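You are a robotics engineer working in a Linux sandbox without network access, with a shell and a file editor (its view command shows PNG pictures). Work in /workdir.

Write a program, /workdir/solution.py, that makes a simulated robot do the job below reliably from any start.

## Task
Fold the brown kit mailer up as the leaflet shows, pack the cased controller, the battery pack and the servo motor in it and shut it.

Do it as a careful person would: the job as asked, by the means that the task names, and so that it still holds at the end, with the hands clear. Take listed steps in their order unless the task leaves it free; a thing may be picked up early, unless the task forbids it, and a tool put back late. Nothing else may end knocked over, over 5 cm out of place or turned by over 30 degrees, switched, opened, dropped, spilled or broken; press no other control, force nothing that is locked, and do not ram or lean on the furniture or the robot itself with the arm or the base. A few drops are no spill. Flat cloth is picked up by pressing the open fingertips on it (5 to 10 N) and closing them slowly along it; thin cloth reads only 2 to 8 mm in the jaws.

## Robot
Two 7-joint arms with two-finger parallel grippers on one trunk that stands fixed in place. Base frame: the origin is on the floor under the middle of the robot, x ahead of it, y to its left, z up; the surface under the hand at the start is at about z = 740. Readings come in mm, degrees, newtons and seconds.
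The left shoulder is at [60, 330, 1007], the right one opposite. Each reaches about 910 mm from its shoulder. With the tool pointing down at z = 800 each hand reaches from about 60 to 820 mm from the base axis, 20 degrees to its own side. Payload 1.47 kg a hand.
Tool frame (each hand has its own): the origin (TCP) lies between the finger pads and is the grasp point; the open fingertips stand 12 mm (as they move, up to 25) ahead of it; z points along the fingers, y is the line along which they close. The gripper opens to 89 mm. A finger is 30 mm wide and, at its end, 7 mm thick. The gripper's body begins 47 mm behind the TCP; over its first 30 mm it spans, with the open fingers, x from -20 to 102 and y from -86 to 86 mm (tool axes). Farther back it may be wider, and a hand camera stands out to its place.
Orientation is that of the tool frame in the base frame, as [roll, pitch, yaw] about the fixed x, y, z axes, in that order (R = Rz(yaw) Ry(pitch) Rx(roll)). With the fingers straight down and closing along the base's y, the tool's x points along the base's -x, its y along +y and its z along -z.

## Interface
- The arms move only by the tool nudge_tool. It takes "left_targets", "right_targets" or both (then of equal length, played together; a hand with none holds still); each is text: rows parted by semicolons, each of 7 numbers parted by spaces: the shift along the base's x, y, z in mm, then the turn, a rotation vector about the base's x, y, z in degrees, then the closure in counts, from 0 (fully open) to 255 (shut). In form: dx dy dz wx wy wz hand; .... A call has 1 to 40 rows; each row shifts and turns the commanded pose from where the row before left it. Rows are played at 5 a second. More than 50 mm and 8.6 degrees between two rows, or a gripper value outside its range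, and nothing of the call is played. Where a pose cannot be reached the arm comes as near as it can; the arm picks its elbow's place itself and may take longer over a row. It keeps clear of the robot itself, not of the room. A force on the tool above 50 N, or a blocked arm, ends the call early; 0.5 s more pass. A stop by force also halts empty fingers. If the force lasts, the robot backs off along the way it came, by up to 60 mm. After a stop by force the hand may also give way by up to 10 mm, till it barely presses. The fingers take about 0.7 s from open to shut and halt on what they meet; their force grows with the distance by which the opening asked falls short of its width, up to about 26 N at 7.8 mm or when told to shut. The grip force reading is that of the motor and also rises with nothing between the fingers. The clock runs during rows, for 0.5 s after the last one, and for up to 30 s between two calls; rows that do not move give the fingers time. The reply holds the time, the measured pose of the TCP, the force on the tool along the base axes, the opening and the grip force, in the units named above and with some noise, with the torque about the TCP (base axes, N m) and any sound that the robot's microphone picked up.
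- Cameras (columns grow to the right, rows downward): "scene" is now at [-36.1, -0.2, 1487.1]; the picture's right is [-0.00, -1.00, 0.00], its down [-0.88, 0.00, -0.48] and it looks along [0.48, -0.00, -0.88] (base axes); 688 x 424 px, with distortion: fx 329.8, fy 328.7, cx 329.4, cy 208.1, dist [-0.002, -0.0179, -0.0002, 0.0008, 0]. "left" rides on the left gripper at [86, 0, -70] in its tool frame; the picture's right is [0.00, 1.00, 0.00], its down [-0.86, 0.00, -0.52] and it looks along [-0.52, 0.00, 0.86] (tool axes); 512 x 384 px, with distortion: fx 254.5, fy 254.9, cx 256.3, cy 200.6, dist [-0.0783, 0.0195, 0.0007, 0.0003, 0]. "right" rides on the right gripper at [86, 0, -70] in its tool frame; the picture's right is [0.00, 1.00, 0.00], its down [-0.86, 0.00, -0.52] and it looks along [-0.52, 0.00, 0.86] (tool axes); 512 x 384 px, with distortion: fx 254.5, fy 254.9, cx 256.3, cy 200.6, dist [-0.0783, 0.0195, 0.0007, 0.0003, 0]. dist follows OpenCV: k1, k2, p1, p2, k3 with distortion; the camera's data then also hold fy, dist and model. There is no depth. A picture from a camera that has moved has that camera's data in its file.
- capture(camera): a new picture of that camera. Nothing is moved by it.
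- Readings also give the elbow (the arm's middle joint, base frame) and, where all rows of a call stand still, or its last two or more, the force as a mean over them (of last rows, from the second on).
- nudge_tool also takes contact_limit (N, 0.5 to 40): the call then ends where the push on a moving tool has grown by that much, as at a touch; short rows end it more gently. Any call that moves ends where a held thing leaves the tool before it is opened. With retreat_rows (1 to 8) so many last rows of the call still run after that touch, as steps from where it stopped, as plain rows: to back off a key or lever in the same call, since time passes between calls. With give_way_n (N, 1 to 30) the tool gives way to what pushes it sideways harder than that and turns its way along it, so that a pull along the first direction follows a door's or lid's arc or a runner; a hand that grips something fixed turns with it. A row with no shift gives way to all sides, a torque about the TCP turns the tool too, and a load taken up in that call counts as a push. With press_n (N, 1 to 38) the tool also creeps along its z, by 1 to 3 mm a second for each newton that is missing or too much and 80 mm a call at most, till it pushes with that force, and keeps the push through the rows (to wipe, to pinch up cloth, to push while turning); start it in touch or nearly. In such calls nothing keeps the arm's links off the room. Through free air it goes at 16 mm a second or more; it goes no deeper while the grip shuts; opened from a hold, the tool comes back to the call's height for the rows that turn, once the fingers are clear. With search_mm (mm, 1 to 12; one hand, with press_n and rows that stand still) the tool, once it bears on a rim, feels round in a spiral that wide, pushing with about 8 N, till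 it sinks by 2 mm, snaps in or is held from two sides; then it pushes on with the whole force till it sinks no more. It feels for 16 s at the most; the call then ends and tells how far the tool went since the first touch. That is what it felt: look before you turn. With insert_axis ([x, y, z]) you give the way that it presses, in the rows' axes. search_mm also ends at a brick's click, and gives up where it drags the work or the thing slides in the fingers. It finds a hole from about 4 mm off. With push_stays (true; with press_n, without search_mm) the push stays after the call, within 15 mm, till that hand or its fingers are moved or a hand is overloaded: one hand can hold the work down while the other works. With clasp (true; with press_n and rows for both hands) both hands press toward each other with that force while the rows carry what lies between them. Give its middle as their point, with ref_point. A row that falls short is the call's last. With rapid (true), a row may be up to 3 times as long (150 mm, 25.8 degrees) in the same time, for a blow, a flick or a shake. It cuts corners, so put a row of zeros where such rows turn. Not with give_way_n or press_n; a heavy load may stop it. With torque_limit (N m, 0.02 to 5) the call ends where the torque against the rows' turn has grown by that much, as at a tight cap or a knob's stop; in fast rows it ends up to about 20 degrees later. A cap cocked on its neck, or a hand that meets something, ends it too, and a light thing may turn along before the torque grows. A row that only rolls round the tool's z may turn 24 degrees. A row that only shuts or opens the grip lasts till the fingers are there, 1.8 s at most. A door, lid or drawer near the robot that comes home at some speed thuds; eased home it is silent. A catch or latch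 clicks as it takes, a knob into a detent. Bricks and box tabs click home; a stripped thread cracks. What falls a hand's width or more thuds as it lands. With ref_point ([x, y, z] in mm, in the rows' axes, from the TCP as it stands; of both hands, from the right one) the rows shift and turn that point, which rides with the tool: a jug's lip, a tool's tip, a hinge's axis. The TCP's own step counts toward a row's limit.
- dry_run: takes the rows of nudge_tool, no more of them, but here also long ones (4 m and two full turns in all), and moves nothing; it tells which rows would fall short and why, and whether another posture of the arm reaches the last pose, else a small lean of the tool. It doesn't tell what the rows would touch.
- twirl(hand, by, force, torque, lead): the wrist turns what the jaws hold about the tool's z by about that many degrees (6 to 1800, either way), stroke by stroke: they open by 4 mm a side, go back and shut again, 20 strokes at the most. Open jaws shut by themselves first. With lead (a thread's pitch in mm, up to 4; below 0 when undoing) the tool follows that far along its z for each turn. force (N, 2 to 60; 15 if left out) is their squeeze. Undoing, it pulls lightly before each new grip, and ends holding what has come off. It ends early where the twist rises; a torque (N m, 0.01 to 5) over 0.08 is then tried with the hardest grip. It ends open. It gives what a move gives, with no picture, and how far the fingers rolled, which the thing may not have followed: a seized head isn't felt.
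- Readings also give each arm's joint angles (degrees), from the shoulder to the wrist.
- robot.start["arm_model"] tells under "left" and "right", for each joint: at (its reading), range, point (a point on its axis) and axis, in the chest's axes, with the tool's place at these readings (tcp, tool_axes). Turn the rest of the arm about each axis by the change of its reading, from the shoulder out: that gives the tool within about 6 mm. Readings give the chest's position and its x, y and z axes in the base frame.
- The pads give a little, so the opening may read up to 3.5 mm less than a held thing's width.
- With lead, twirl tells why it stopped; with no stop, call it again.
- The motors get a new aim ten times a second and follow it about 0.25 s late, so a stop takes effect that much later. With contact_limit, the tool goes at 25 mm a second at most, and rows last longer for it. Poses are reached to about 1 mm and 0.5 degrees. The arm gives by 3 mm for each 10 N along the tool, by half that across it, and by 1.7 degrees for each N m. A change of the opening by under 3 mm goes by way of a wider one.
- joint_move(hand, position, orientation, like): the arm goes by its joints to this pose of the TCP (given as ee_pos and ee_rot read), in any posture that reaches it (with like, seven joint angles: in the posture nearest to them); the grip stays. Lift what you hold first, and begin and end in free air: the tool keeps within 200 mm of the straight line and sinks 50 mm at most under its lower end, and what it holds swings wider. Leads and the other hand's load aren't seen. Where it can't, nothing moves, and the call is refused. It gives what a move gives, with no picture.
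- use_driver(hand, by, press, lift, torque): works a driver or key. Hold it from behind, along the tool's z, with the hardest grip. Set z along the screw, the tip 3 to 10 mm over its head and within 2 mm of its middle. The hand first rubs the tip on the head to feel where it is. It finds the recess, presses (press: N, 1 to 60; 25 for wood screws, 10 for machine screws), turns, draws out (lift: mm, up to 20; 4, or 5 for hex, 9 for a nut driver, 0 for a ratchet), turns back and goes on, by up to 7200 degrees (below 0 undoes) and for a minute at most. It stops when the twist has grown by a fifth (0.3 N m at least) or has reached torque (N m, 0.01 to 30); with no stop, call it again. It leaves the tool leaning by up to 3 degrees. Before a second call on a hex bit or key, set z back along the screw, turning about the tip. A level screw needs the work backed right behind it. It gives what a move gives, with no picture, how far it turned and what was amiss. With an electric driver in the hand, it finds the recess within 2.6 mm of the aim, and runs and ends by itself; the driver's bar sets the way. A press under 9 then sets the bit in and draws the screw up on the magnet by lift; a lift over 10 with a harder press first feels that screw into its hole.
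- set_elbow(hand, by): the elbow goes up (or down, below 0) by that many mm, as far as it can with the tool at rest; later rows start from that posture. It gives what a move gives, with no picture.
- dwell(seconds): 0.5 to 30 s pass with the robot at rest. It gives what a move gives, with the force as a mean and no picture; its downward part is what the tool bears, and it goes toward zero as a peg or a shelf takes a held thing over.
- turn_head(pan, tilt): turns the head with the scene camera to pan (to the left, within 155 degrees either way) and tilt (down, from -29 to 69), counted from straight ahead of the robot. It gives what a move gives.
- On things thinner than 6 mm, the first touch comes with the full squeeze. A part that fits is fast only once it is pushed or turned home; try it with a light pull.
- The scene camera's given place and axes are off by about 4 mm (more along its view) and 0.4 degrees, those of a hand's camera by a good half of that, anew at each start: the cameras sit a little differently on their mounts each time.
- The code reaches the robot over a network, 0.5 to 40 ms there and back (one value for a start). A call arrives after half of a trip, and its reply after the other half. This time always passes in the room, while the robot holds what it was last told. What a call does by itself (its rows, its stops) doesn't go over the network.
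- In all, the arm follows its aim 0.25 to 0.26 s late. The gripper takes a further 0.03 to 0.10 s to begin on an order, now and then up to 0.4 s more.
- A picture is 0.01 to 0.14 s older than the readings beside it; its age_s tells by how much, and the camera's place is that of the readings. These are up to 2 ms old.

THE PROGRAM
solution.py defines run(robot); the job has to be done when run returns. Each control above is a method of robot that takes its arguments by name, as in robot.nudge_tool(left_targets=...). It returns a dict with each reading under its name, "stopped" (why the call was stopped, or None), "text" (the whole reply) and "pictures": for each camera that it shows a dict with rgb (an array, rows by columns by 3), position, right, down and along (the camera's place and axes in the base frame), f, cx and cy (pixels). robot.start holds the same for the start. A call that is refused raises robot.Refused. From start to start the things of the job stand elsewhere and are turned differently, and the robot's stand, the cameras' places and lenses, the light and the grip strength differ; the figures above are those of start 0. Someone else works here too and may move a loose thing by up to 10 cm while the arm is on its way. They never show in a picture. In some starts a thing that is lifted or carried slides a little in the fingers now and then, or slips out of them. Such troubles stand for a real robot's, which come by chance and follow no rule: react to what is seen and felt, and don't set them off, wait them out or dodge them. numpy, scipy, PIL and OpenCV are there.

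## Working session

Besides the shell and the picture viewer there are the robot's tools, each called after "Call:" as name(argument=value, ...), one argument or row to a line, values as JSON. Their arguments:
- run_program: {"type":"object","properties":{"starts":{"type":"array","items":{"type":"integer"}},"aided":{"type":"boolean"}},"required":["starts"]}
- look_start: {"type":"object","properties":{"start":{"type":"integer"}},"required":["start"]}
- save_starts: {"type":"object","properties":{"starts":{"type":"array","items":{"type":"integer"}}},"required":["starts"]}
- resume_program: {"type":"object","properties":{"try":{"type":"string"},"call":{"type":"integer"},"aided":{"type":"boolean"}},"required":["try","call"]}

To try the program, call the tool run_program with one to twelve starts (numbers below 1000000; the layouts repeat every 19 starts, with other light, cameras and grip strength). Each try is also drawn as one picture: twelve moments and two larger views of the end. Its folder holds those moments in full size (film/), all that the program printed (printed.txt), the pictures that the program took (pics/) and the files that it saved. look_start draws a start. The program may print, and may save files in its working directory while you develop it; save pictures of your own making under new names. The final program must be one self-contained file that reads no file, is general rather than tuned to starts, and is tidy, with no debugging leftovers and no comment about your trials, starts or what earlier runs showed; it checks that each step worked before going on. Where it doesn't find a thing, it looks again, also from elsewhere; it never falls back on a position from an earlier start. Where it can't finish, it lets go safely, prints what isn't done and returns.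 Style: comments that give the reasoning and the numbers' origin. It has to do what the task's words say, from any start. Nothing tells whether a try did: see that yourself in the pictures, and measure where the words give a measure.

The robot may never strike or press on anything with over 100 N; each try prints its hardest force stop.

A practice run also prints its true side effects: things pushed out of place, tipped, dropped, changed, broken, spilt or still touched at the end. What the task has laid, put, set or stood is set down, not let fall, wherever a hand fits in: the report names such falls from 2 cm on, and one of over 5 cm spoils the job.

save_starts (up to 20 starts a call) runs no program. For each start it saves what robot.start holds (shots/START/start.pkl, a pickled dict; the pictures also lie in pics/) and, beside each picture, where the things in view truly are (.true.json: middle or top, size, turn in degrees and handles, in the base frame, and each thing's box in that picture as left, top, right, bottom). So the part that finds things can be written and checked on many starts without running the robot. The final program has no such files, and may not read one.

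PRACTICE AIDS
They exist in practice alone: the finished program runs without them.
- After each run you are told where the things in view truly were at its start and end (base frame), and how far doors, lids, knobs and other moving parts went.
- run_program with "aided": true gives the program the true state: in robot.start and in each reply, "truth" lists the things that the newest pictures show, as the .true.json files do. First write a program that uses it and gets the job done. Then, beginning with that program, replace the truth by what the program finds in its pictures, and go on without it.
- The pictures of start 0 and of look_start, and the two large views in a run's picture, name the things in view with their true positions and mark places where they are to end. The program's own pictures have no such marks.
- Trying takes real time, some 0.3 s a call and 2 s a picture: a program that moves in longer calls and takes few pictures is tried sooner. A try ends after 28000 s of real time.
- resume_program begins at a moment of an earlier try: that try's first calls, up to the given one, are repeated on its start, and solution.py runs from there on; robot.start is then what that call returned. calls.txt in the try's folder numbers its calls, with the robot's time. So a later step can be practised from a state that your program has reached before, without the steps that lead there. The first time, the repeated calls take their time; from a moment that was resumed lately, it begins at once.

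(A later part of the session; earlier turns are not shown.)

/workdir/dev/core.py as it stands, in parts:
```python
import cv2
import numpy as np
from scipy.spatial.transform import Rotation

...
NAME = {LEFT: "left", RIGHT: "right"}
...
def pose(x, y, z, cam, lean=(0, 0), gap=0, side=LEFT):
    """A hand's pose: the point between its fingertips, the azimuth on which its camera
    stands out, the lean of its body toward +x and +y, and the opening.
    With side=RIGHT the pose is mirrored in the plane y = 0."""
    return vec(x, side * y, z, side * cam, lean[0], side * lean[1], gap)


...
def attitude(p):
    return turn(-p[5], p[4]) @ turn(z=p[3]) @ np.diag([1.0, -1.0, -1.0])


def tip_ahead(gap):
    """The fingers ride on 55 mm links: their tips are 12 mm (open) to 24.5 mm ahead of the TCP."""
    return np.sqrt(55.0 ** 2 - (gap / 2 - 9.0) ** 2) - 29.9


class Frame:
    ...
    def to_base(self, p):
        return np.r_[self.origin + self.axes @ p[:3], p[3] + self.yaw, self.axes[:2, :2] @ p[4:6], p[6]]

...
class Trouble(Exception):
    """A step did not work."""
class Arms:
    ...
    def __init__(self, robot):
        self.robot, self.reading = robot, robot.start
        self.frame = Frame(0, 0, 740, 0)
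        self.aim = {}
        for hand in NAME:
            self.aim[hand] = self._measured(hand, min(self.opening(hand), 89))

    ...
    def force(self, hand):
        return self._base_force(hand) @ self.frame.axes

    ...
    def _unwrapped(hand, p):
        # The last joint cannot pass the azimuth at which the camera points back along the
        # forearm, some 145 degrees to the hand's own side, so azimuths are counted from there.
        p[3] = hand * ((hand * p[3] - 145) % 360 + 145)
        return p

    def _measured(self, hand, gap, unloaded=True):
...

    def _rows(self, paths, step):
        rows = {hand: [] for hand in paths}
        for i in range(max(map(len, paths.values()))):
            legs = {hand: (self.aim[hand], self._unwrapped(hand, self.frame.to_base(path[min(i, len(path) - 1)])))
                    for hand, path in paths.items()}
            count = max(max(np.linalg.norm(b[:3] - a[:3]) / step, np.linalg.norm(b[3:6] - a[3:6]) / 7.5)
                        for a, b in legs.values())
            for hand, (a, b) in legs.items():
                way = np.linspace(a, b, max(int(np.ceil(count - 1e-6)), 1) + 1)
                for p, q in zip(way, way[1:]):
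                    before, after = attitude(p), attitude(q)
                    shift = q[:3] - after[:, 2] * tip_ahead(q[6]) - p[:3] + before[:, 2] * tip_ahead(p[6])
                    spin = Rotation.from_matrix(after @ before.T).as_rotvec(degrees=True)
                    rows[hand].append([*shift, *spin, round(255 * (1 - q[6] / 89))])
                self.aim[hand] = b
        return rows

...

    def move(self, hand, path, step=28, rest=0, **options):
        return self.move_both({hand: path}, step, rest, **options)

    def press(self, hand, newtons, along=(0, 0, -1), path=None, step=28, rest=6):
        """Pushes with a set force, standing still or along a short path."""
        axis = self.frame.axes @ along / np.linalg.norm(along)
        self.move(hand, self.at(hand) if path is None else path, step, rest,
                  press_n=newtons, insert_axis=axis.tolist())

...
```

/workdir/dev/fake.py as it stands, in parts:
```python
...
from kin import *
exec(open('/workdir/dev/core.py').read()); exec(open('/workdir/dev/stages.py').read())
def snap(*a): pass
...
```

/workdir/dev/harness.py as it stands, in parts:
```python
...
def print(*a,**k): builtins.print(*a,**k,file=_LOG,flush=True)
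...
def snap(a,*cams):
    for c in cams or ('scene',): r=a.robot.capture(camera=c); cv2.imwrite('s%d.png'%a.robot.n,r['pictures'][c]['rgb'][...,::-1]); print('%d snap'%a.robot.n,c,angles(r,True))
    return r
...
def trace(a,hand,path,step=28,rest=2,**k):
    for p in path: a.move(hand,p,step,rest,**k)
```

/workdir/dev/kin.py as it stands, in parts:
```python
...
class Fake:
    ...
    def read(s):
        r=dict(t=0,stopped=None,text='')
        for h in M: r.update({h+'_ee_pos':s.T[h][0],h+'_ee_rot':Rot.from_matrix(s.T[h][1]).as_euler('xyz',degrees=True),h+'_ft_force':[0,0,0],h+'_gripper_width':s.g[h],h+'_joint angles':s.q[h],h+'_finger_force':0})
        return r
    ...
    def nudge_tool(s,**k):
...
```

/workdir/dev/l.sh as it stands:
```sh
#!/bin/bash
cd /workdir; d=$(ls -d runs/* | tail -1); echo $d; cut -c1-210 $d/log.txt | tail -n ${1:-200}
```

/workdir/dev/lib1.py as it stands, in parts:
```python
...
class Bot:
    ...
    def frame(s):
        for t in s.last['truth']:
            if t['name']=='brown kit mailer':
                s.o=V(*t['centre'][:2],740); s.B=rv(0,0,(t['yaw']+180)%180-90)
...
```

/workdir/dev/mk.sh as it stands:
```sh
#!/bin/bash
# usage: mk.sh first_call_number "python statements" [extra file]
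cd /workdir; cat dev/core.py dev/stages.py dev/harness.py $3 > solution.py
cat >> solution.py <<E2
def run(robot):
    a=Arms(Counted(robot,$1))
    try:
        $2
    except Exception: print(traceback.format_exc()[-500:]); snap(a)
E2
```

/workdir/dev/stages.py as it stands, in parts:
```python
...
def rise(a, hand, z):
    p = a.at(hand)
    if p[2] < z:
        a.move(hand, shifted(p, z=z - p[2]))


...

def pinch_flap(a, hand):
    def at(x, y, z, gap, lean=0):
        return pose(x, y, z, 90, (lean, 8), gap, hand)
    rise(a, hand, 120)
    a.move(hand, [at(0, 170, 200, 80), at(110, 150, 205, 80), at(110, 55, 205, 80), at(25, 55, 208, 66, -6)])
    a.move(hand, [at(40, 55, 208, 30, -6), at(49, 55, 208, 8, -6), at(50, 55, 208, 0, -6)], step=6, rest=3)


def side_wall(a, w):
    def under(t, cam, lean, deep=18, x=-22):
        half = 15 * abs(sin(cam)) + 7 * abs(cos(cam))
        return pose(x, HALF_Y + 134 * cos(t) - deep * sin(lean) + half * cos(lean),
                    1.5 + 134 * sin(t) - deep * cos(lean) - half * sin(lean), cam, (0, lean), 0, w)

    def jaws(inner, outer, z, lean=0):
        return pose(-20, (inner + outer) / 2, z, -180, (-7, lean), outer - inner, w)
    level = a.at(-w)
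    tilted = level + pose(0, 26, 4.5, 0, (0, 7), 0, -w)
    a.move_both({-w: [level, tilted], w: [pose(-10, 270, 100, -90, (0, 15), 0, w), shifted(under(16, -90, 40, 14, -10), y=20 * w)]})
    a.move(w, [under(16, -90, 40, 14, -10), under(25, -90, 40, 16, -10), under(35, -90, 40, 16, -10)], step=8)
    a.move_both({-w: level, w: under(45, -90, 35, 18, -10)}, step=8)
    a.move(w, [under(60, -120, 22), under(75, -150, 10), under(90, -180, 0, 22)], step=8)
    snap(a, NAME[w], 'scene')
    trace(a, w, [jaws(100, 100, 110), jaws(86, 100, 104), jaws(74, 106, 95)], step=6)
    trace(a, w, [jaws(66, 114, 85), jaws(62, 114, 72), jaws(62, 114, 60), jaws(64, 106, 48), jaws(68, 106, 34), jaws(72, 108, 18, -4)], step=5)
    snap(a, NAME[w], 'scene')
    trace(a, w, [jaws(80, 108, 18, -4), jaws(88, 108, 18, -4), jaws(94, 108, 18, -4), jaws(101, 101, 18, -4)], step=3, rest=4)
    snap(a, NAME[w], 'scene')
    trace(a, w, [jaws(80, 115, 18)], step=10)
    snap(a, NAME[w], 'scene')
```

Call:
resume_program(
  try="034_start7",
  call=108,
  aided=true,
)

```text
start 7: the program ran to its end; ended at 283 s after 25 calls; force stops 0; side effects: kit box flap is still touched; kit box right inner is still touched; picture: runs/037_start7/film.png
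truly, at the start (base frame, mm): brown kit mailer middle [438.0, 65.0, 741.0], turned -101.0 degrees; cased controller middle [336.0, -272.0, 749.0], turned -2.0 degrees; brown kit mailer inside top [442.0, 65.0, 743.0], turned -101.0 degrees; battery pack middle [576.0, 412.0, 748.0], turned -126.0 degrees; servo motor middle [629.0, 313.0, 750.0], turned -18.0 degrees; brown kit mailer right wall top middle [406.0, -103.0, 741.0], turned to 0.0 degrees (shut 90.0, open 0.0); brown kit mailer right inner wall middle [400.0, -138.0, 741.0], turned to 0.0 degrees (shut 90.0, open 0.0); brown kit mailer right outer wall middle [413.0, -68.0, 741.0], turned to -0.0 degrees (shut 90.0, open 0.0); brown kit mailer right back ear middle [501.0, -74.0, 741.0], turned to 0.0 degrees (shut 90.0, open 0.0); brown kit mailer right front ear middle [329.0, -41.0, 741.0], turned to -0.0 degrees (shut 90.0, open 0.0); brown kit mailer right lid wing middle [590.0, -82.0, 741.0], turned to 0.0 degrees (shut 90.0, open 0.0); brown kit mailer left inner wall middle [477.0, 269.0, 741.0], turned to 0.0 degrees (shut 90.0, open 0.0); brown kit mailer left wall top middle [471.0, 234.0, 741.0], turned to 0.0 degrees (shut 90.0, open 0.0); brown kit mailer back wall middle [526.0, 49.0, 741.0], turned to -0.0 degrees (shut 90.0, open 0.0); brown kit mailer left outer wall middle [464.0, 199.0, 741.0], turned to -0.0 degrees (shut 90.0, open 0.0); brown kit mailer left front ear middle [376.0, 205.0, 741.0], turned to -0.0 degrees (shut 90.0, open 0.0)
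truly, at the end (base frame, mm): brown kit mailer middle [449.0, -3.0, 742.0], turned -90.0 degrees; cased controller middle [336.0, -272.0, 749.0], turned -2.0 degrees; brown kit mailer inside top [453.0, -3.0, 743.0], turned -90.0 degrees; battery pack middle [576.0, 412.0, 748.0], turned -126.0 degrees; servo motor middle [629.0, 313.0, 750.0], turned -18.0 degrees; brown kit mailer right front ear middle [415.0, -103.0, 775.0], turned to 89.4 degrees (shut 90.0, open 0.0); brown kit mailer right inner wall middle [449.0, -90.0, 777.0], turned to 73.8 degrees (shut 90.0, open 0.0); brown kit mailer right outer wall middle [449.0, -106.0, 775.0], turned to 88.9 degrees (shut 90.0, open 0.0); brown kit mailer right wall top middle [449.0, -103.0, 807.0], turned to 88.7 degrees (shut 90.0, open 0.0); brown kit mailer right back ear middle [481.0, -103.0, 773.0], turned to 89.4 degrees (shut 90.0, open 0.0); brown kit mailer tuck flap middle [499.0, -2.0, 945.0], turned to 3.5 degrees (shut 90.0, open 0.0); brown kit mailer front wall middle [390.0, -3.0, 774.0], turned to 85.7 degrees (shut 90.0, open 0.0); brown kit mailer back wall middle [505.0, -2.0, 775.0], turned to 89.6 degrees (shut 90.0, open 0.0); brown kit mailer left lid wing middle [503.0, 114.0, 862.0], turned to -0.1 degrees (shut 90.0, open 0.0); brown kit mailer lid middle [504.0, -2.0, 862.0], turned to 2.2 degrees (shut 90.0, open 0.0); brown kit mailer left front ear middle [414.0, 99.0, 774.0], turned to 85.0 degrees (shut 90.0, open 0.0)
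truly, parts that move: brown kit mailer right wall top turns from 90 (shut) to 0 (open) degrees: 0 at the start, 0 to 97 on the way, 88.7 at the end; brown kit mailer right inner wall turns from 90 (shut) to 0 (open) degrees: 0 at the start, 0 to 73.8 on the way, 73.8 at the end; brown kit mailer right outer wall turns from 90 (shut) to 0 (open) degrees: -0 at the start, -0 to 90.4 on the way, 88.9 at the end; brown kit mailer right back ear turns from 90 (shut) to 0 (open) degrees: 0 at the start, 0 to 90 on the way, 89.4 at the end; brown kit mailer right front ear turns from 90 (shut) to 0 (open) degrees: -0 at the start, -0 to 90 on the way, 89.4 at the end; brown kit mailer right lid wing turns from 90 (shut) to 0 (open) degrees: 0 at the start, 0 to 0.3 on the way, 0.3 at the end; brown kit mailer left inner wall turns from 90 (shut) to 0 (open) degrees: 0 at the start, 0 to 0.2 on the way, 0.2 at the end; brown kit mailer left wall top turns from 90 (shut) to 0 (open) degrees: 0 at the start, -0.3 to 0 on the way, -0.3 at the end
```

```bash
cd /workdir; dev/l.sh | grep -v "snap left\|snap right"
```

```text
runs/037_start7
109 snap scene F=90 B=74 lfe=85 rfe=83 lbe=81 rbe=83 lo=0 lt=-0 li=0 ro=0 rt=0 lw=-0 box(449 -2 742 y0 t0)
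110 t245 rise l(-31 157 121) F(-0.8 -0.8 0.5)  
111 t248 pinch_flap l(25 57 208) F(0.2 0.3 0.4) B=90 lid=1 tk=1 
112 t251 pinch_flap l(49 56 209) F(-0.5 0.0 -0.1) w2.7 B=90 tk=3 
113 t252 unpinch r(-57 -70 107) F(0.1 0.2 -0.4) F=86 box(450 -2 742 y0 t0) 
114 t254 run r(-68 -244 111) F(0.5 -0.6 0.2) box(451 -2 742 y0 t0) 
115 t260 side_wall l(49 81 213) F(0.6 -0.2 0.3) w2.7 r(-9 -256 18) F(-0.5 -0.2 -1.5) B=92 lid=2 tk=2 box(453 -1 754 y0 t7) 
116 t263 side_wall r(-9 -214 58) F(0.0 -0.9 -0.8) ro=13 rt=8 ri=7 box(452 0 754 y0 t7) 
117 t264 side_wall l(49 56 208) F(0.0 0.3 0.6) w2.7 r(-10 -201 72) F(-0.1 -0.1 -0.5) B=90 lid=3 rbe=85 ro=37 box(451 -3 742 y0 t0) 
118 t268 side_wall r(-21 -111 116) F(-0.2 -0.6 0.7) F=84 B=88 tk=4 rfe=89 rbe=89 ro=89 rt=5 ri=4 box(445 -1 742 y0 t0) 
120 snap scene F=84 B=88 lid=3 tk=4 rfe=89 rbe=89 ro=89 rt=5 ri=4 lw=-0 rw=0 box(445 -1 742 y0 t0)
121 t269 trace r(-19 -100 112) F(-0.3 -1.1 0.4) rfe=90 ro=90 rt=9 ri=8 box(446 -1 742 y0 t0) 
122 t270 trace r(-19 -94 106) F(0.1 -1.0 1.4) rt=20 ri=14 
123 t272 trace r(-18 -91 97) F(0.1 -0.7 2.1) rt=38 
124 t273 trace r(-20 -90 87) F(0.4 -0.0 1.9) B=89 rt=58 ri=12 
125 t275 trace r(-18 -88 73) F(0.0 -0.5 1.6) rfe=89 ro=89 rt=78 ri=10 box(448 -2 742 y0 t0) 
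126 t276 trace r(-18 -88 63) F(0.3 0.1 2.2) rt=91 ri=11 box(448 -1 742 y0 t0) 
127 t278 trace r(-19 -86 50) F(0.4 0.1 2.6) lid=2 rt=93 ri=27 
128 t279 trace r(-19 -87 36) F(0.1 0.6 2.3) F=85 B=90 rt=96 ri=43 box(448 -2 742 y0 t0) 
129 t281 trace r(-18 -91 20) F(0.3 1.0 1.4) rt=97 ri=58 box(449 -2 742 y0 t0) 
131 snap scene F=86 B=90 lid=2 tk=4 lfe=85 rfe=89 rbe=89 ro=89 rt=97 ri=58 lw=-0 box(449 -2 742 y0 t0)
132 t283 trace r(-19 -95 19) F(-0.3 0.2 1.5) rt=89 ri=74 box(449 -3 742 y0 t0) stopped in row 6 (right hand): the held thing left the tool; the comma
solution.py", line 155, in move
    return self.move_both({hand: path}, step, rest, **options)
           ~~~~~~~~~~~~~~^^^^^^^^^^^^^^^^^^^^^^^^^^^^^^^^^^^^^
  File "solution.py", line 354, in _move_both
    try: return _mb(s,paths,*a,**k)
                ~~~^^^^^^^^^^^^^^^^
  File "solution.py", line 149, in move_both
    raise Trouble(stopped or "a pose is out of reach")
<run_path>.Trouble: stopped in row 6 (right hand): the held thing left the tool; the commanded pose is now the measured one

133 snap scene F=86 B=90 lid=2 tk=4 lfe=85 rfe=89 rbe=89 ro=89 rt=89 ri=74 lw=-0 box(449 -3 742 y0 t0)
```

```bash
cd /workdir; python3 - <<'E'
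s=open('/workdir/dev/core.py').read()
i,j=s.index('    def _rows('),s.index('    def move(self')
s=s[:i]+'''    def _steps(self, paths, step, rest):
        """Cuts the paths into the poses of single rows: an array of rows by hands by 7."""
        steps = [np.array([self.aim[hand] for hand in paths])]
        for i in range(max(map(len, paths.values()))):
            goal = np.array([self._unwrapped(hand, self.frame.to_base(path[min(i, len(path) - 1)]))
                             for hand, path in paths.items()])
            change = goal - steps[-1]
            count = max(norm(change[:, :3], axis=1).max() / step, norm(change[:, 3:6], axis=1).max() / 7.5)
            steps += list(np.linspace(steps[-1], goal, max(int(np.ceil(count - 0.05)), 1) + 1)[1:])
        return np.array(steps[1:] + steps[-1:] * rest)

    @staticmethod
    def _row(p, q):
        before, after = attitude(p), attitude(q)
        shift = q[:3] - after[:, 2] * tip_ahead(q[6]) - p[:3] + before[:, 2] * tip_ahead(p[6])
        spin = Rotation.from_matrix(after @ before.T).as_rotvec(degrees=True)
        return "%.3f %.3f %.3f %.3f %.3f %.3f %d" % (*shift, *spin, round(255 * (1 - q[6] / 89)))

    def move_both(self, paths, step=28, rest=0, carrying=False, **options):
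        """Plays a path (a pose or a list of poses) for each hand, at most `step` mm a row,
        then `rest` still rows. Returns whether a contact_limit ended it."""
        steps = self._steps({hand: np.atleast_2d(path) for hand, path in paths.items()}, step, rest)
        while len(steps):
            targets = {}
            for i, hand in enumerate(paths):
                way = [self.aim[hand], *steps[:40, i]]
                targets[NAME[hand] + "_targets"] = ";".join(map(self._row, way, way[1:]))
            self.reading = self.robot.nudge_tool(**targets, **options)
            self.heard += self.reading["text"]
            stopped, short = self.reading["stopped"], "out of reach" in self.reading["text"]
            last_row = re.search(r"in row (\\d+)", stopped or "")
            played = min(max(int(last_row[1]), 1) if last_row else 40, len(steps))
            for i, hand in enumerate(paths):
                told = steps[played - 1, i]
                now = self._measured(hand, told[6], unloaded=not stopped)
                at_rest = rest and played == len(steps) and norm(self.force(hand)) < 1.5
                # Rows are relative, so the aim is taken anew from the readings wherever they tell it.
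                if stopped or short or at_rest:
                    self.aim[hand] = now
                else:
                    self.aim[hand] = np.r_[now[:3], told[3:]] if "press_n" in options else told
            steps = steps[played:]
            if stopped and "left the tool" in stopped and not carrying:
                continue  # card that gives way between the fingers reads like a lost load
            if short or (stopped and ("contact_limit" not in options or "left the tool" in stopped)):
                raise Trouble(stopped or "a pose is out of reach")
            if stopped:
                return True
        return False

'''+s[j:]
s=s.replace("import cv2\nimport numpy as np\n","import re\n\nimport cv2\nimport numpy as np\nfrom numpy.linalg import norm\n").replace("        self.aim = {}\n","        self.heard = \"\"\n        self.aim = {}\n")
open('/workdir/dev/core.py','w').write(s)
E
cat > dev/x.py <<'E'
def ex(a,w):
    def jaws(inner, outer, z, lean=0):
        return pose(-20, (inner + outer) / 2, z, -180, (-7, lean), outer - inner, w)
    trace(a, w, [jaws(88, 108, 18, -4), jaws(94, 108, 18, -4), jaws(101, 101, 18, -4)], step=3, rest=4)
    print(a.reading['text'][-600:])
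    snap(a, NAME[w], 'scene')
    trace(a, w, [jaws(101, 101, 18, 3),jaws(101, 101, 18, -3),jaws(80, 115, 18)], step=10)
    snap(a, NAME[w], 'scene')
E
dev/mk.sh 131 "locate(a); a.aim[LEFT][6]=0; ex(a,RIGHT)" dev/x.py
```

```text
(no output)
```

Call:
resume_program(
  try="037_start7",
  call=129,
  aided=true,
)

```text
start 7: the program ran to its end; ended at 290 s after 11 calls; force stops 0; side effects: kit box flap is still touched; picture: runs/038_start7/film.png
truly, at the start (base frame, mm): brown kit mailer middle [438.0, 65.0, 741.0], turned -101.0 degrees; cased controller middle [336.0, -272.0, 749.0], turned -2.0 degrees; brown kit mailer inside top [442.0, 65.0, 743.0], turned -101.0 degrees; battery pack middle [576.0, 412.0, 748.0], turned -126.0 degrees; servo motor middle [629.0, 313.0, 750.0], turned -18.0 degrees; brown kit mailer right wall top middle [406.0, -103.0, 741.0], turned to 0.0 degrees (shut 90.0, open 0.0); brown kit mailer right inner wall middle [400.0, -138.0, 741.0], turned to 0.0 degrees (shut 90.0, open 0.0); brown kit mailer right outer wall middle [413.0, -68.0, 741.0], turned to -0.0 degrees (shut 90.0, open 0.0); brown kit mailer right back ear middle [501.0, -74.0, 741.0], turned to 0.0 degrees (shut 90.0, open 0.0); brown kit mailer right front ear middle [329.0, -41.0, 741.0], turned to -0.0 degrees (shut 90.0, open 0.0); brown kit mailer right lid wing middle [590.0, -82.0, 741.0], turned to 0.0 degrees (shut 90.0, open 0.0); brown kit mailer left inner wall middle [477.0, 269.0, 741.0], turned to 0.0 degrees (shut 90.0, open 0.0); brown kit mailer left wall top middle [471.0, 234.0, 741.0], turned to 0.0 degrees (shut 90.0, open 0.0); brown kit mailer back wall middle [526.0, 49.0, 741.0], turned to -0.0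 degrees (shut 90.0, open 0.0); brown kit mailer left outer wall middle [464.0, 199.0, 741.0], turned to -0.0 degrees (shut 90.0, open 0.0); brown kit mailer left front ear middle [376.0, 205.0, 741.0], turned to -0.0 degrees (shut 90.0, open 0.0)
truly, at the end (base frame, mm): brown kit mailer middle [449.0, -2.0, 742.0], turned -90.0 degrees; cased controller middle [336.0, -272.0, 749.0], turned -2.0 degrees; brown kit mailer inside top [453.0, -2.0, 744.0], turned -90.0 degrees; battery pack middle [576.0, 412.0, 748.0], turned -126.0 degrees; servo motor middle [629.0, 313.0, 750.0], turned -18.0 degrees; brown kit mailer right front ear middle [416.0, -103.0, 775.0], turned to 89.5 degrees (shut 90.0, open 0.0); brown kit mailer right inner wall middle [449.0, -99.0, 777.0], turned to 103.5 degrees (shut 90.0, open 0.0); brown kit mailer right outer wall middle [449.0, -106.0, 775.0], turned to 89.7 degrees (shut 90.0, open 0.0); brown kit mailer right wall top middle [449.0, -102.0, 808.0], turned to 75.7 degrees (shut 90.0, open 0.0); brown kit mailer right back ear middle [481.0, -102.0, 774.0], turned to 89.5 degrees (shut 90.0, open 0.0); brown kit mailer tuck flap middle [500.0, -2.0, 946.0], turned to 3.6 degrees (shut 90.0, open 0.0); brown kit mailer front wall middle [390.0, -3.0, 774.0], turned to 85.7 degrees (shut 90.0, open 0.0); brown kit mailer left lid wing middle [504.0, 114.0, 862.0], turned to -0.1 degrees (shut 90.0, open 0.0); brown kit mailer lid middle [504.0, -2.0, 862.0], turned to 2.1 degrees (shut 90.0, open 0.0); brown kit mailer back wall middle [506.0, -2.0, 775.0], turned to 89.5 degrees (shut 90.0, open 0.0); brown kit mailer left front ear middle [415.0, 100.0, 775.0], turned to 84.9 degrees (shut 90.0, open 0.0)
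truly, parts that move: brown kit mailer right wall top turns from 90 (shut) to 0 (open) degrees: 0 at the start, 0 to 97 on the way, 75.7 at the end; brown kit mailer right inner wall turns from 90 (shut) to 0 (open) degrees: 0 at the start, 0 to 111.5 on the way, 103.5 at the end; brown kit mailer right outer wall turns from 90 (shut) to 0 (open) degrees: -0 at the start, -0 to 90.4 on the way, 89.7 at the end; brown kit mailer right back ear turns from 90 (shut) to 0 (open) degrees: 0 at the start, 0 to 90 on the way, 89.5 at the end; brown kit mailer right front ear turns from 90 (shut) to 0 (open) degrees: -0 at the start, -0 to 90 on the way, 89.5 at the end; brown kit mailer right lid wing turns from 90 (shut) to 0 (open) degrees: 0 at the start, 0 to 0.3 on the way, 0.3 at the end; brown kit mailer left inner wall turns from 90 (shut) to 0 (open) degrees: 0 at the start, 0 to 0.2 on the way, 0.2 at the end; brown kit mailer left wall top turns from 90 (shut) to 0 (open) degrees: 0 at the start, -0.3 to 0 on the way, -0.3 at the end
```

```bash
cd /workdir; dev/l.sh | grep -v "snap left\|snap right"
```

```text
runs/038_start7
132 snap scene F=86 B=90 lid=2 tk=4 lfe=85 rfe=89 rbe=89 ro=89 rt=97 ri=58 lw=-0 box(449 -2 742 y0 t0)
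133 t283 trace r(-20 -94 19) F(0.9 1.2 4.6) w22.8 ro=90 rt=80 ri=87 box(448 -2 742 y0 t0) 
134 t285 trace r(-20 -98 20) F(0.8 1.1 6.2) w16.1 rt=70 ri=105 box(448 -1 741 y0 t0) 
135 t286 trace r(-19 -99 19) F(-0.6 -1.7 8.4) w10.8 rt=69 ri=111 box(448 0 741 y0 t0) 
4, 116.5, 4.9, 52.7, 117.4]
left_elbow: [112.0, 299.5, 1295.7]
right_ee_pos: [426.7, -99.9, 784.2]
right_ee_rot: [-176.9, 7.0, -179.9]
right_ft_force: [-1.0, -1.3, 8.7]
right_mean force: [-0.6, -1.66, 8.42]
right_ft_torque: [0.7, 0.1, -0.04]
right_gripper_width: 10.8
right_finger_force: 27.5
right_joint angles: [146.6, -27.7, -113.7, 136.3, -53.7, 40.1, -106.1]
right_elbow: [215.2, -375.2, 1258.2]
right joints allow a turn about the tool's z of: [290.0, -80.0]
chest position: [-0.2, -0.0, 1007.0]
chest axes: [[1.0, 0.0, 0.0001], [0.0, 1.0, 0.0], [-0.0001, 0.0, 1.0]]
head pan, tilt: [1.6, 55.9]
137 snap scene F=86 B=90 lid=2 tk=4 lfe=85 rfe=90 rbe=90 ro=90 rt=69 ri=111 lw=-0 box(448 0 741 y0 t0)
138 t288 trace r(-20 -100 19) F(0.1 2.1 6.5) w9.6 box(447 -2 742 y0 t0) 
139 t289 trace r(-20 -99 19) F(-0.2 -1.8 8.4) w10.1 rt=72 ri=108 box(448 -1 741 y0 t0) 
140 t290 trace r(-21 -97 18) F(0.1 0.1 0.1) ro=90 rt=76 ri=104 box(449 -2 742 y0 t0) 
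142 snap scene F=86 B=90 lid=2 tk=4 lfe=85 rfe=90 rbe=90 ro=90 rt=76 ri=104 lw=-0 box(449 -2 742 y0 t0)
```

```bash
cd /workdir; grep -i "click\|sound" runs/038*/log.txt
tail -4 runs/038*/calls.txt
python3 - <<'E'
s=open('/workdir/dev/stages.py').read()
i=s.index('    snap(a, NAME[w], \'scene\')\n    trace(a, w, [jaws(100, 100, 110)')
s=s[:i]+'''    a.move(w, [jaws(100, 100, 110), jaws(86, 100, 104), jaws(74, 106, 95), jaws(66, 114, 85), jaws(62, 114, 72)], step=6)
    a.move(w, [jaws(62, 114, 60), jaws(64, 106, 48), jaws(68, 106, 34), jaws(72, 108, 18, -4)], step=5)
    a.move(w, [jaws(80, 108, 18, -4), jaws(88, 108, 19, -4), jaws(94, 107, 20, -3), jaws(100, 100, 20)], step=2, rest=5)
    snap(a, NAME[w], 'scene')
    seat(a, w)


def seat(a, w):
    def jaws(inner, outer, z, lean=0):
        return pose(-20, (inner + outer) / 2, z, -180, (-7, lean), outer - inner, w)
    a.move(w, [jaws(85, 115, 20)] * 4 + [jaws(85, 115, 85), jaws(100, 100, 82), jaws(100, 100, 73)], step=15, rest=2)
    a.press(w, 12, rest=10)
    a.move(w, jaws(100, 100, 100), rest=1)
    snap(a, NAME[w], 'scene')
'''
open('/workdir/dev/stages.py','w').write(s)
E
S="seat(a,RIGHT); a.move(RIGHT,pose(-40,240,180,-180,side=RIGHT)); a.unwind(RIGHT); unpinch(a,LEFT); a.unwind(LEFT); locate(a); pinch_front(a,LEFT,60,12); pinch_flap(a,RIGHT); unpinch(a,LEFT); a.move(LEFT,pose(-70,240,110,90)); locate(a); side_wall(a,LEFT); unpinch(a,RIGHT); a.move(LEFT,pose(-40,240,180,-180)); a.unwind(LEFT); a.unwind(RIGHT); snap(a)"
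python3 dev/fake.py "[0,14]" "a.frame=Frame({0:430,14:460}[n],0,740,0); pinch_flap(a,LEFT); $S"
dev/mk.sh 138 "locate(a); a.aim[LEFT][6]=0; $S"
```

```text
137 288.6 s nudge_tool
138 289.7 s nudge_tool
139 289.7 s capture
140 289.7 s capture
0 [430.   0.] 0 clear 67 wr6-plug side_wall:160 | J7 160  | J4 103..156 J6 21..72 J5 62 J2 14 
14 [460.   0.] 0 clear 67 wr6-plug side_wall:160 | J7 164  | J4 95..151 J6 23..72 J5 60 J2 20 
```

Call:
resume_program(
  try="038_start7",
  call=138,
  aided=true,
)

```text
start 7: the program ran to its end; ended at 363 s after 37 calls; force stops 0; side effects: none; picture: runs/039_start7/film.png
truly, at the start (base frame, mm): brown kit mailer middle [438.0, 65.0, 741.0], turned -101.0 degrees; cased controller middle [336.0, -272.0, 749.0], turned -2.0 degrees; brown kit mailer inside top [442.0, 65.0, 743.0], turned -101.0 degrees; battery pack middle [576.0, 412.0, 748.0], turned -126.0 degrees; servo motor middle [629.0, 313.0, 750.0], turned -18.0 degrees; brown kit mailer right wall top middle [406.0, -103.0, 741.0], turned to 0.0 degrees (shut 90.0, open 0.0); brown kit mailer right inner wall middle [400.0, -138.0, 741.0], turned to 0.0 degrees (shut 90.0, open 0.0); brown kit mailer right outer wall middle [413.0, -68.0, 741.0], turned to -0.0 degrees (shut 90.0, open 0.0); brown kit mailer right back ear middle [501.0, -74.0, 741.0], turned to 0.0 degrees (shut 90.0, open 0.0); brown kit mailer right front ear middle [329.0, -41.0, 741.0], turned to -0.0 degrees (shut 90.0, open 0.0); brown kit mailer right lid wing middle [590.0, -82.0, 741.0], turned to 0.0 degrees (shut 90.0, open 0.0); brown kit mailer left inner wall middle [477.0, 269.0, 741.0], turned to 0.0 degrees (shut 90.0, open 0.0); brown kit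 mailer left wall top middle [471.0, 234.0, 741.0], turned to 0.0 degrees (shut 90.0, open 0.0); brown kit mailer back wall middle [526.0, 49.0, 741.0], turned to -0.0 degrees (shut 90.0, open 0.0); brown kit mailer left outer wall middle [464.0, 199.0, 741.0], turned to -0.0 degrees (shut 90.0, open 0.0); brown kit mailer left front ear middle [376.0, 205.0, 741.0], turned to -0.0 degrees (shut 90.0, open 0.0)
truly, at the end (base frame, mm): brown kit mailer middle [445.0, 31.0, 741.0], turned -86.0 degrees; cased controller middle [336.0, -272.0, 749.0], turned -2.0 degrees; brown kit mailer inside top [449.0, 32.0, 743.0], turned -86.0 degrees; battery pack middle [576.0, 412.0, 748.0], turned -126.0 degrees; servo motor middle [629.0, 313.0, 750.0], turned -18.0 degrees; brown kit mailer left lid wing middle [489.0, 150.0, 861.0], turned to -0.1 degrees (shut 90.0, open 0.0); brown kit mailer right lid wing middle [503.0, -81.0, 861.0], turned to 0.3 degrees (shut 90.0, open 0.0); brown kit mailer tuck flap middle [489.0, 34.0, 945.0], turned to 1.4 degrees (shut 90.0, open 0.0); brown kit mailer left inner wall middle [431.0, 238.0, 743.0], turned to 0.3 degrees (shut 90.0, open 0.0); brown kit mailer left wall top middle [434.0, 203.0, 742.0], turned to 0.5 degrees (shut 90.0, open 0.0); brown kit mailer left front ear middle [407.0, 131.0, 772.0], turned to 85.2 degrees (shut 90.0, open 0.0); brown kit mailer left back ear middle [470.0, 137.0, 773.0], turned to 80.4 degrees (shut 90.0, open 0.0); brown kit mailer left outer wall middle [436.0, 167.0, 742.0], turned to 0.3 degrees (shut 90.0, open 0.0); brown kit mailer right wall top middle [451.0, -69.0, 807.0], turned to 83.7 degrees (shut 90.0, open 0.0); brown kit mailer lid middle [496.0, 35.0, 861.0], turned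 to 4.4 degrees (shut 90.0, open 0.0); brown kit mailer right outer wall middle [451.0, -72.0, 774.0], turned to 89.6 degrees (shut 90.0, open 0.0)
truly, parts that move: brown kit mailer right wall top turns from 90 (shut) to 0 (open) degrees: 0 at the start, 0 to 97 on the way, 83.7 at the end; brown kit mailer right inner wall turns from 90 (shut) to 0 (open) degrees: 0 at the start, 0 to 111.5 on the way, 95.6 at the end; brown kit mailer right outer wall turns from 90 (shut) to 0 (open) degrees: -0 at the start, -0 to 90.4 on the way, 89.6 at the end; brown kit mailer right back ear turns from 90 (shut) to 0 (open) degrees: 0 at the start, 0 to 90 on the way, 89.5 at the end; brown kit mailer right front ear turns from 90 (shut) to 0 (open) degrees: -0 at the start, -0 to 90.1 on the way, 89.5 at the end; brown kit mailer right lid wing turns from 90 (shut) to 0 (open) degrees: 0 at the start, 0 to 0.3 on the way, 0.3 at the end; brown kit mailer left inner wall turns from 90 (shut) to 0 (open) degrees: 0 at the start, 0 to 0.4 on the way, 0.3 at the end; brown kit mailer left wall top turns from 90 (shut) to 0 (open) degrees: 0 at the start, 0 to 0.5 on the way, 0.5 at the end
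```

```bash
cd /workdir; dev/l.sh | grep -v "snap left\|snap right"
```

```text
runs/039_start7
139 snap scene F=86 B=90 lid=2 tk=4 rfe=90 rbe=90 ro=90 rt=76 ri=104 lw=-0 rw=0 box(449 -2 742 y0 t0)
140 t293 seat r(-19 -100 74) F(-0.0 0.0 -0.1) rt=76 ri=103 
141 t296 seat r(-19 -99 70) F(-2.5 -2.3 11.3) ro=90 rt=84 ri=96 box(450 -1 742 y0 t0)  heard: click, click
142 t297 seat r(-21 -103 98) F(0.1 0.2 -0.3) ro=90 box(451 -2 742 y0 t0) 
144 snap scene F=86 B=90 lid=2 tk=3 rfe=90 rbe=90 ro=90 rt=84 ri=96 lw=-0 rw=0 box(451 -2 742 y0 t0)
145 t298 run r(-41 -240 181) F(-0.2 0.3 -0.8) lfe=85 lbe=80 
147 t303 unpinch l(50 58 288) F(0.0 -0.3 0.1) lid=1 tk=1 box(450 -2 741 y0 t0) 
149 snap scene tk=1 lfe=85 rfe=90 lbe=80 lt=0 li=0 ro=90 rt=84 ri=96 lw=-0 rw=0 box(450 -2 741 y0 t0)
150 t310 pinch_fron l(-57 58 28) F(-0.5 -0.7 0.3)  
151 t311 pinch_fron l(-56 58 28) F(0.6 0.4 0.5) w2.9 F=89 box(451 -2 742 y0 t0) 
152 t316 pinch_flap r(30 -63 210) F(4.0 -10.8 3.6) w67.8 F=90 B=91 lid=17 tk=6 lo=7 box(451 1 755 y0 t7) 
153 t319 pinch_flap r(52 -59 213) F(-1.0 -9.9 9.2) w26.4 B=90 lid=6 tk=9 box(458 3 753 y3 t7) 
154 t321 unpinch l(-56 59 106) F(-0.5 0.6 -0.7) lid=4 tk=1 box(447 30 741 y4 t0) 
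155 t323 run l(-71 239 112) F(0.9 -0.3 -0.3) lo=0 
156 snap scene lid=4 tk=1 lfe=85 lbe=80 rbe=90 lo=0 lt=0 li=0 rt=84 ri=96 lw=-0 rw=0 box(447 30 741 y4 t0)
157 t329 side_wall r(46 -116 212) F(0.7 0.1 -0.6) w26.0 l(-9 256 18) F(-0.0 -0.4 0.4)  
158 t331 side_wall l(-9 214 55) F(-0.4 0.7 -0.1)  
159 t333 side_wall r(45 -90 207) F(-0.9 0.3 0.7) w26.0 l(-9 200 73) F(-0.2 -1.1 0.3)  
160 t336 side_wall l(-20 109 115) F(-0.3 0.1 -0.4)  
161 t339 side_wall l(-18 88 72) F(0.8 0.0 0.4)  
162 t342 side_wall l(-18 90 19) F(0.3 -0.1 0.4)  
163 t346 side_wall l(-18 100 20) F(-0.5 0.0 2.2) w2.8 lfe=90 
165 snap scene F=90 B=90 lid=4 tk=1 lfe=90 lbe=80 lo=0 lt=0 li=0 lw=-0 rw=0 box(447 30 741 y4 t0)
166 t349 seat l(-19 101 74) F(-0.1 -0.3 -0.3) lfe=85 
167 t352 seat l(-18 98 63) F(-1.1 0.2 9.4) F=91 lfe=90 
168 t353 seat l(-21 102 97) F(0.7 -0.0 0.9) lfe=85 box(445 31 741 y4 t0) 
170 snap scene F=91 B=90 lid=4 tk=1 lfe=85 lbe=80 lo=0 lt=0 li=0 lw=-0 rw=0 box(445 31 741 y4 t0)
171 t355 unpinch r(46 -90 287) F(0.1 -0.2 -0.3)  
172 t357 run l(-41 239 179) F(-1.4 -0.1 0.3)  
175 snap scene lid=4 tk=1 lfe=85 lbe=80 lo=0 lt=0 li=0 ro=90 rt=84 lw=-0 rw=0 box(445 31 741 y4 t0)
```

```bash
cd /workdir
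python3 - <<'E'
s=open('/workdir/dev/stages.py').read()
i,j=s.index('def pinch_flap'),s.index('def side_wall')
s=s[:i]+'''def pinch_flap(a, hand):
    def at(x, y, z, gap, lean=0):
        return pose(x, y, z, 90, (lean, 8), gap, hand)
    rise(a, hand, 120)
    a.move(hand, [at(-10, 190, 200, 0), at(175, 170, 205, 0), at(175, 55, 200, 0), at(120, 55, 205, 0)])
    a.move(hand, [at(60, 55, 212, 0), at(90, 55, 222, 0), at(90, 55, 245, 20)], step=12)
    a.move(hand, [at(70, 55, 245, 80)] * 4 + [at(70, 55, 208, 80), at(28, 55, 208, 66, -6)], step=15)
    a.move(hand, [at(40, 55, 208, 30, -6), at(49, 55, 208, 8, -6), at(50, 55, 208, 0, -6)], step=6, rest=3)


'''+s[j:]
open('/workdir/dev/stages.py','w').write(s)
E
S="pinch_flap(a,RIGHT); unpinch(a,LEFT); a.move(LEFT,pose(-70,240,110,90)); locate(a); side_wall(a,LEFT); unpinch(a,RIGHT); a.move(LEFT,pose(-40,240,180,-180)); a.unwind(LEFT); a.unwind(RIGHT); snap(a)"
dev/mk.sh 151 "locate(a); a.aim[LEFT][6]=0; $S"
```

```text
(no output)
```

Call:
resume_program(
  try="039_start7",
  call=151,
  aided=true,
)

```text
start 7: the program ran to its end; ended at 368 s after 27 calls; force stops 0; side effects: none; picture: runs/040_start7/film.png
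truly, at the start (base frame, mm): brown kit mailer middle [438.0, 65.0, 741.0], turned -101.0 degrees; cased controller middle [336.0, -272.0, 749.0], turned -2.0 degrees; brown kit mailer inside top [442.0, 65.0, 743.0], turned -101.0 degrees; battery pack middle [576.0, 412.0, 748.0], turned -126.0 degrees; servo motor middle [629.0, 313.0, 750.0], turned -18.0 degrees; brown kit mailer right wall top middle [406.0, -103.0, 741.0], turned to 0.0 degrees (shut 90.0, open 0.0); brown kit mailer right inner wall middle [400.0, -138.0, 741.0], turned to 0.0 degrees (shut 90.0, open 0.0); brown kit mailer right outer wall middle [413.0, -68.0, 741.0], turned to -0.0 degrees (shut 90.0, open 0.0); brown kit mailer right back ear middle [501.0, -74.0, 741.0], turned to 0.0 degrees (shut 90.0, open 0.0); brown kit mailer right front ear middle [329.0, -41.0, 741.0], turned to -0.0 degrees (shut 90.0, open 0.0); brown kit mailer right lid wing middle [590.0, -82.0, 741.0], turned to 0.0 degrees (shut 90.0, open 0.0); brown kit mailer left inner wall middle [477.0, 269.0, 741.0], turned to 0.0 degrees (shut 90.0, open 0.0); brown kit mailer left wall top middle [471.0, 234.0, 741.0], turned to 0.0 degrees (shut 90.0, open 0.0); brown kit mailer back wall middle [526.0, 49.0, 741.0], turned to -0.0 degrees (shut 90.0, open 0.0); brown kit mailer left outer wall middle [464.0, 199.0, 741.0], turned to -0.0 degrees (shut 90.0, open 0.0); brown kit mailer left front ear middle [376.0, 205.0, 741.0], turned to -0.0 degrees (shut 90.0, open 0.0)
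truly, at the end (base frame, mm): brown kit mailer middle [449.0, -3.0, 741.0], turned -91.0 degrees; cased controller middle [336.0, -272.0, 749.0], turned -2.0 degrees; brown kit mailer inside top [453.0, -3.0, 743.0], turned -91.0 degrees; battery pack middle [576.0, 412.0, 748.0], turned -126.0 degrees; servo motor middle [629.0, 313.0, 750.0], turned -18.0 degrees; brown kit mailer right lid wing middle [505.0, -120.0, 862.0], turned to 0.3 degrees (shut 90.0, open 0.0); brown kit mailer left lid wing middle [509.0, 112.0, 862.0], turned to -0.1 degrees (shut 90.0, open 0.0); brown kit mailer right wall top middle [447.0, -103.0, 807.0], turned to 83.7 degrees (shut 90.0, open 0.0); brown kit mailer left wall top middle [450.0, 97.0, 807.0], turned to 80.7 degrees (shut 90.0, open 0.0); brown kit mailer right outer wall middle [447.0, -107.0, 774.0], turned to 89.6 degrees (shut 90.0, open 0.0); brown kit mailer right inner wall middle [447.0, -100.0, 775.0], turned to 95.6 degrees (shut 90.0, open 0.0); brown kit mailer tuck flap middle [507.0, -4.0, 945.0], turned to 1.4 degrees (shut 90.0, open 0.0); brown kit mailer left outer wall middle [450.0, 100.0, 774.0], turned to 89.6 degrees (shut 90.0, open 0.0); brown kit mailer left front ear middle [419.0, 97.0, 773.0], turned to 89.5 degrees (shut 90.0, open 0.0); brown kit mailer right back ear middle [479.0, -104.0, 773.0], turned to 89.5 degrees (shut 90.0, open 0.0); brown kit mailer left inner wall middle [450.0, 93.0, 776.0], turned to 98.6 degrees (shut 90.0, open 0.0)
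truly, parts that move: brown kit mailer right wall top turns from 90 (shut) to 0 (open) degrees: 0 at the start, 0 to 83.8 on the way, 83.7 at the end; brown kit mailer right inner wall turns from 90 (shut) to 0 (open) degrees: 0 at the start, 0 to 103.5 on the way, 95.6 at the end; brown kit mailer right outer wall turns from 90 (shut) to 0 (open) degrees: -0 at the start, -0 to 90.4 on the way, 89.6 at the end; brown kit mailer right back ear turns from 90 (shut) to 0 (open) degrees: 0 at the start, 0 to 90 on the way, 89.5 at the end; brown kit mailer right front ear turns from 90 (shut) to 0 (open) degrees: -0 at the start, -0 to 90.1 on the way, 89.5 at the end; brown kit mailer right lid wing turns from 90 (shut) to 0 (open) degrees: 0 at the start, 0 to 0.3 on the way, 0.3 at the end; brown kit mailer left inner wall turns from 90 (shut) to 0 (open) degrees: 0 at the start, 0 to 110.2 on the way, 98.6 at the end; brown kit mailer left wall top turns from 90 (shut) to 0 (open) degrees: 0 at the start, 0 to 98.2 on the way, 80.7 at the end
```

```bash
cd /workdir; dev/l.sh | grep -v "snap left\|snap right"
```

```text
runs/040_start7
152 snap scene F=89 B=90 lid=1 lfe=85 rfe=90 lbe=80 lo=0 lt=0 li=0 rt=84 ri=96 lw=-0 box(451 -2 742 y0 t0)
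153 t317 pinch_flap r(121 -55 205) F(0.9 -0.5 0.0) tk=1 box(450 -2 742 y0 t0) 
154 t320 pinch_flap r(89 -55 246) F(0.3 -0.5 -0.6)  
155 t322 pinch_flap r(27 -55 208) F(0.1 -0.4 0.1)  
156 t324 pinch_flap r(50 -55 208) F(-0.7 0.6 2.6) w2.9 lid=2 tk=4 
157 t326 unpinch l(-58 61 108) F(-0.1 0.5 -0.4) box(451 -2 742 y0 t0) 
158 t328 run l(-72 243 111) F(-0.1 -0.4 0.0) rbe=90 
159 snap scene lid=2 tk=4 lfe=85 lbe=80 rbe=90 lo=0 lt=0 li=0 rt=84 ri=96 lw=-0 rw=0 box(451 -2 742 y0 t0)
160 t334 side_wall r(49 -80 213) F(-0.3 0.7 1.8) w2.9 l(-11 253 17) F(0.2 -0.3 -0.6) lid=3 tk=4 box(452 -4 754 y0 t7) 
161 t337 side_wall l(-11 216 56) F(-0.6 0.3 -0.2) lo=13 lt=8 li=7 box(451 -5 753 y0 t7) 
162 t338 side_wall r(50 -56 209) F(-0.5 0.0 -0.1) w2.9 l(-12 202 73) F(0.0 0.2 -0.2) B=88 lbe=83 lo=36 lt=9 li=8 box(450 -2 742 y0 t0) 
163 t342 side_wall l(-24 113 113) F(-0.1 0.0 0.2) lid=2 tk=5 lfe=89 lbe=89 lo=88 lt=5 li=4 box(446 -4 742 y0 t0) 
164 t344 side_wall l(-21 89 72) F(0.3 -0.2 1.4) lid=3 tk=4 lfe=90 lbe=90 lo=90 lt=76 li=12 box(449 -3 742 y0 t0) 
165 t348 side_wall l(-21 92 18) F(-1.1 -1.5 0.8) lo=89 lt=98 li=59 box(449 -3 742 y-1 t0) 
166 t351 side_wall l(-22 102 19) F(0.4 -2.4 0.8) w9.5 lo=90 lt=70 li=110 box(449 0 743 y0 t1) 
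168 snap scene F=90 B=88 lid=3 tk=4 lfe=90 lbe=90 lo=90 lt=70 li=110 rt=84 ri=96 rw=0 box(449 0 743 y0 t1)
169 t354 seat l(-21 102 74) F(0.0 -0.1 0.0) lt=78 li=101 box(450 -1 743 y-1 t1) 
170 t357 seat l(-20 100 70) F(-2.4 0.2 10.7) lt=81 li=99 box(450 -3 741 y-1 t0)  heard: click, click
171 t358 seat l(-22 102 96) F(-0.1 -0.7 -0.2) box(450 -2 742 y-1 t0) 
173 snap scene F=90 B=88 lid=3 tk=4 lfe=90 lbe=90 lo=90 lt=81 li=99 lw=-0 rw=0 box(450 -2 742 y-1 t0)
174 t360 unpinch r(52 -54 287) F(0.4 0.0 -0.2) lid=1 tk=1 box(449 -3 741 y-1 t0) 
175 t361 run l(-40 236 181) F(0.3 -0.1 -0.4)  
178 snap scene tk=1 lfe=90 rfe=90 rbe=90 lo=90 lt=81 ro=90 rt=84 ri=96 lw=-0 rw=0 box(449 -3 741 y-1 t0)
```

```bash
cd /workdir
cd runs/040*; python3 - <<'E'
import cv2,numpy as np
a=cv2.imread('s178.png')[90:300,170:490]; a=cv2.resize(a,None,fx=2.5,fy=2.5,interpolation=cv2.INTER_CUBIC)
b=cv2.imread('/workdir/runs/002_start0/pics/031_left.png')[::-1,::-1]; c=cv2.imread('/workdir/runs/002_start0/pics/033_left.png')[::-1,::-1]
b=cv2.resize(np.vstack([b,c]),(350,525))
cv2.imwrite('/workdir/pics/m.png',(255*(np.hstack([a,b])/255.)**.7).astype('u1'))
E
```

```text
(no output)
```

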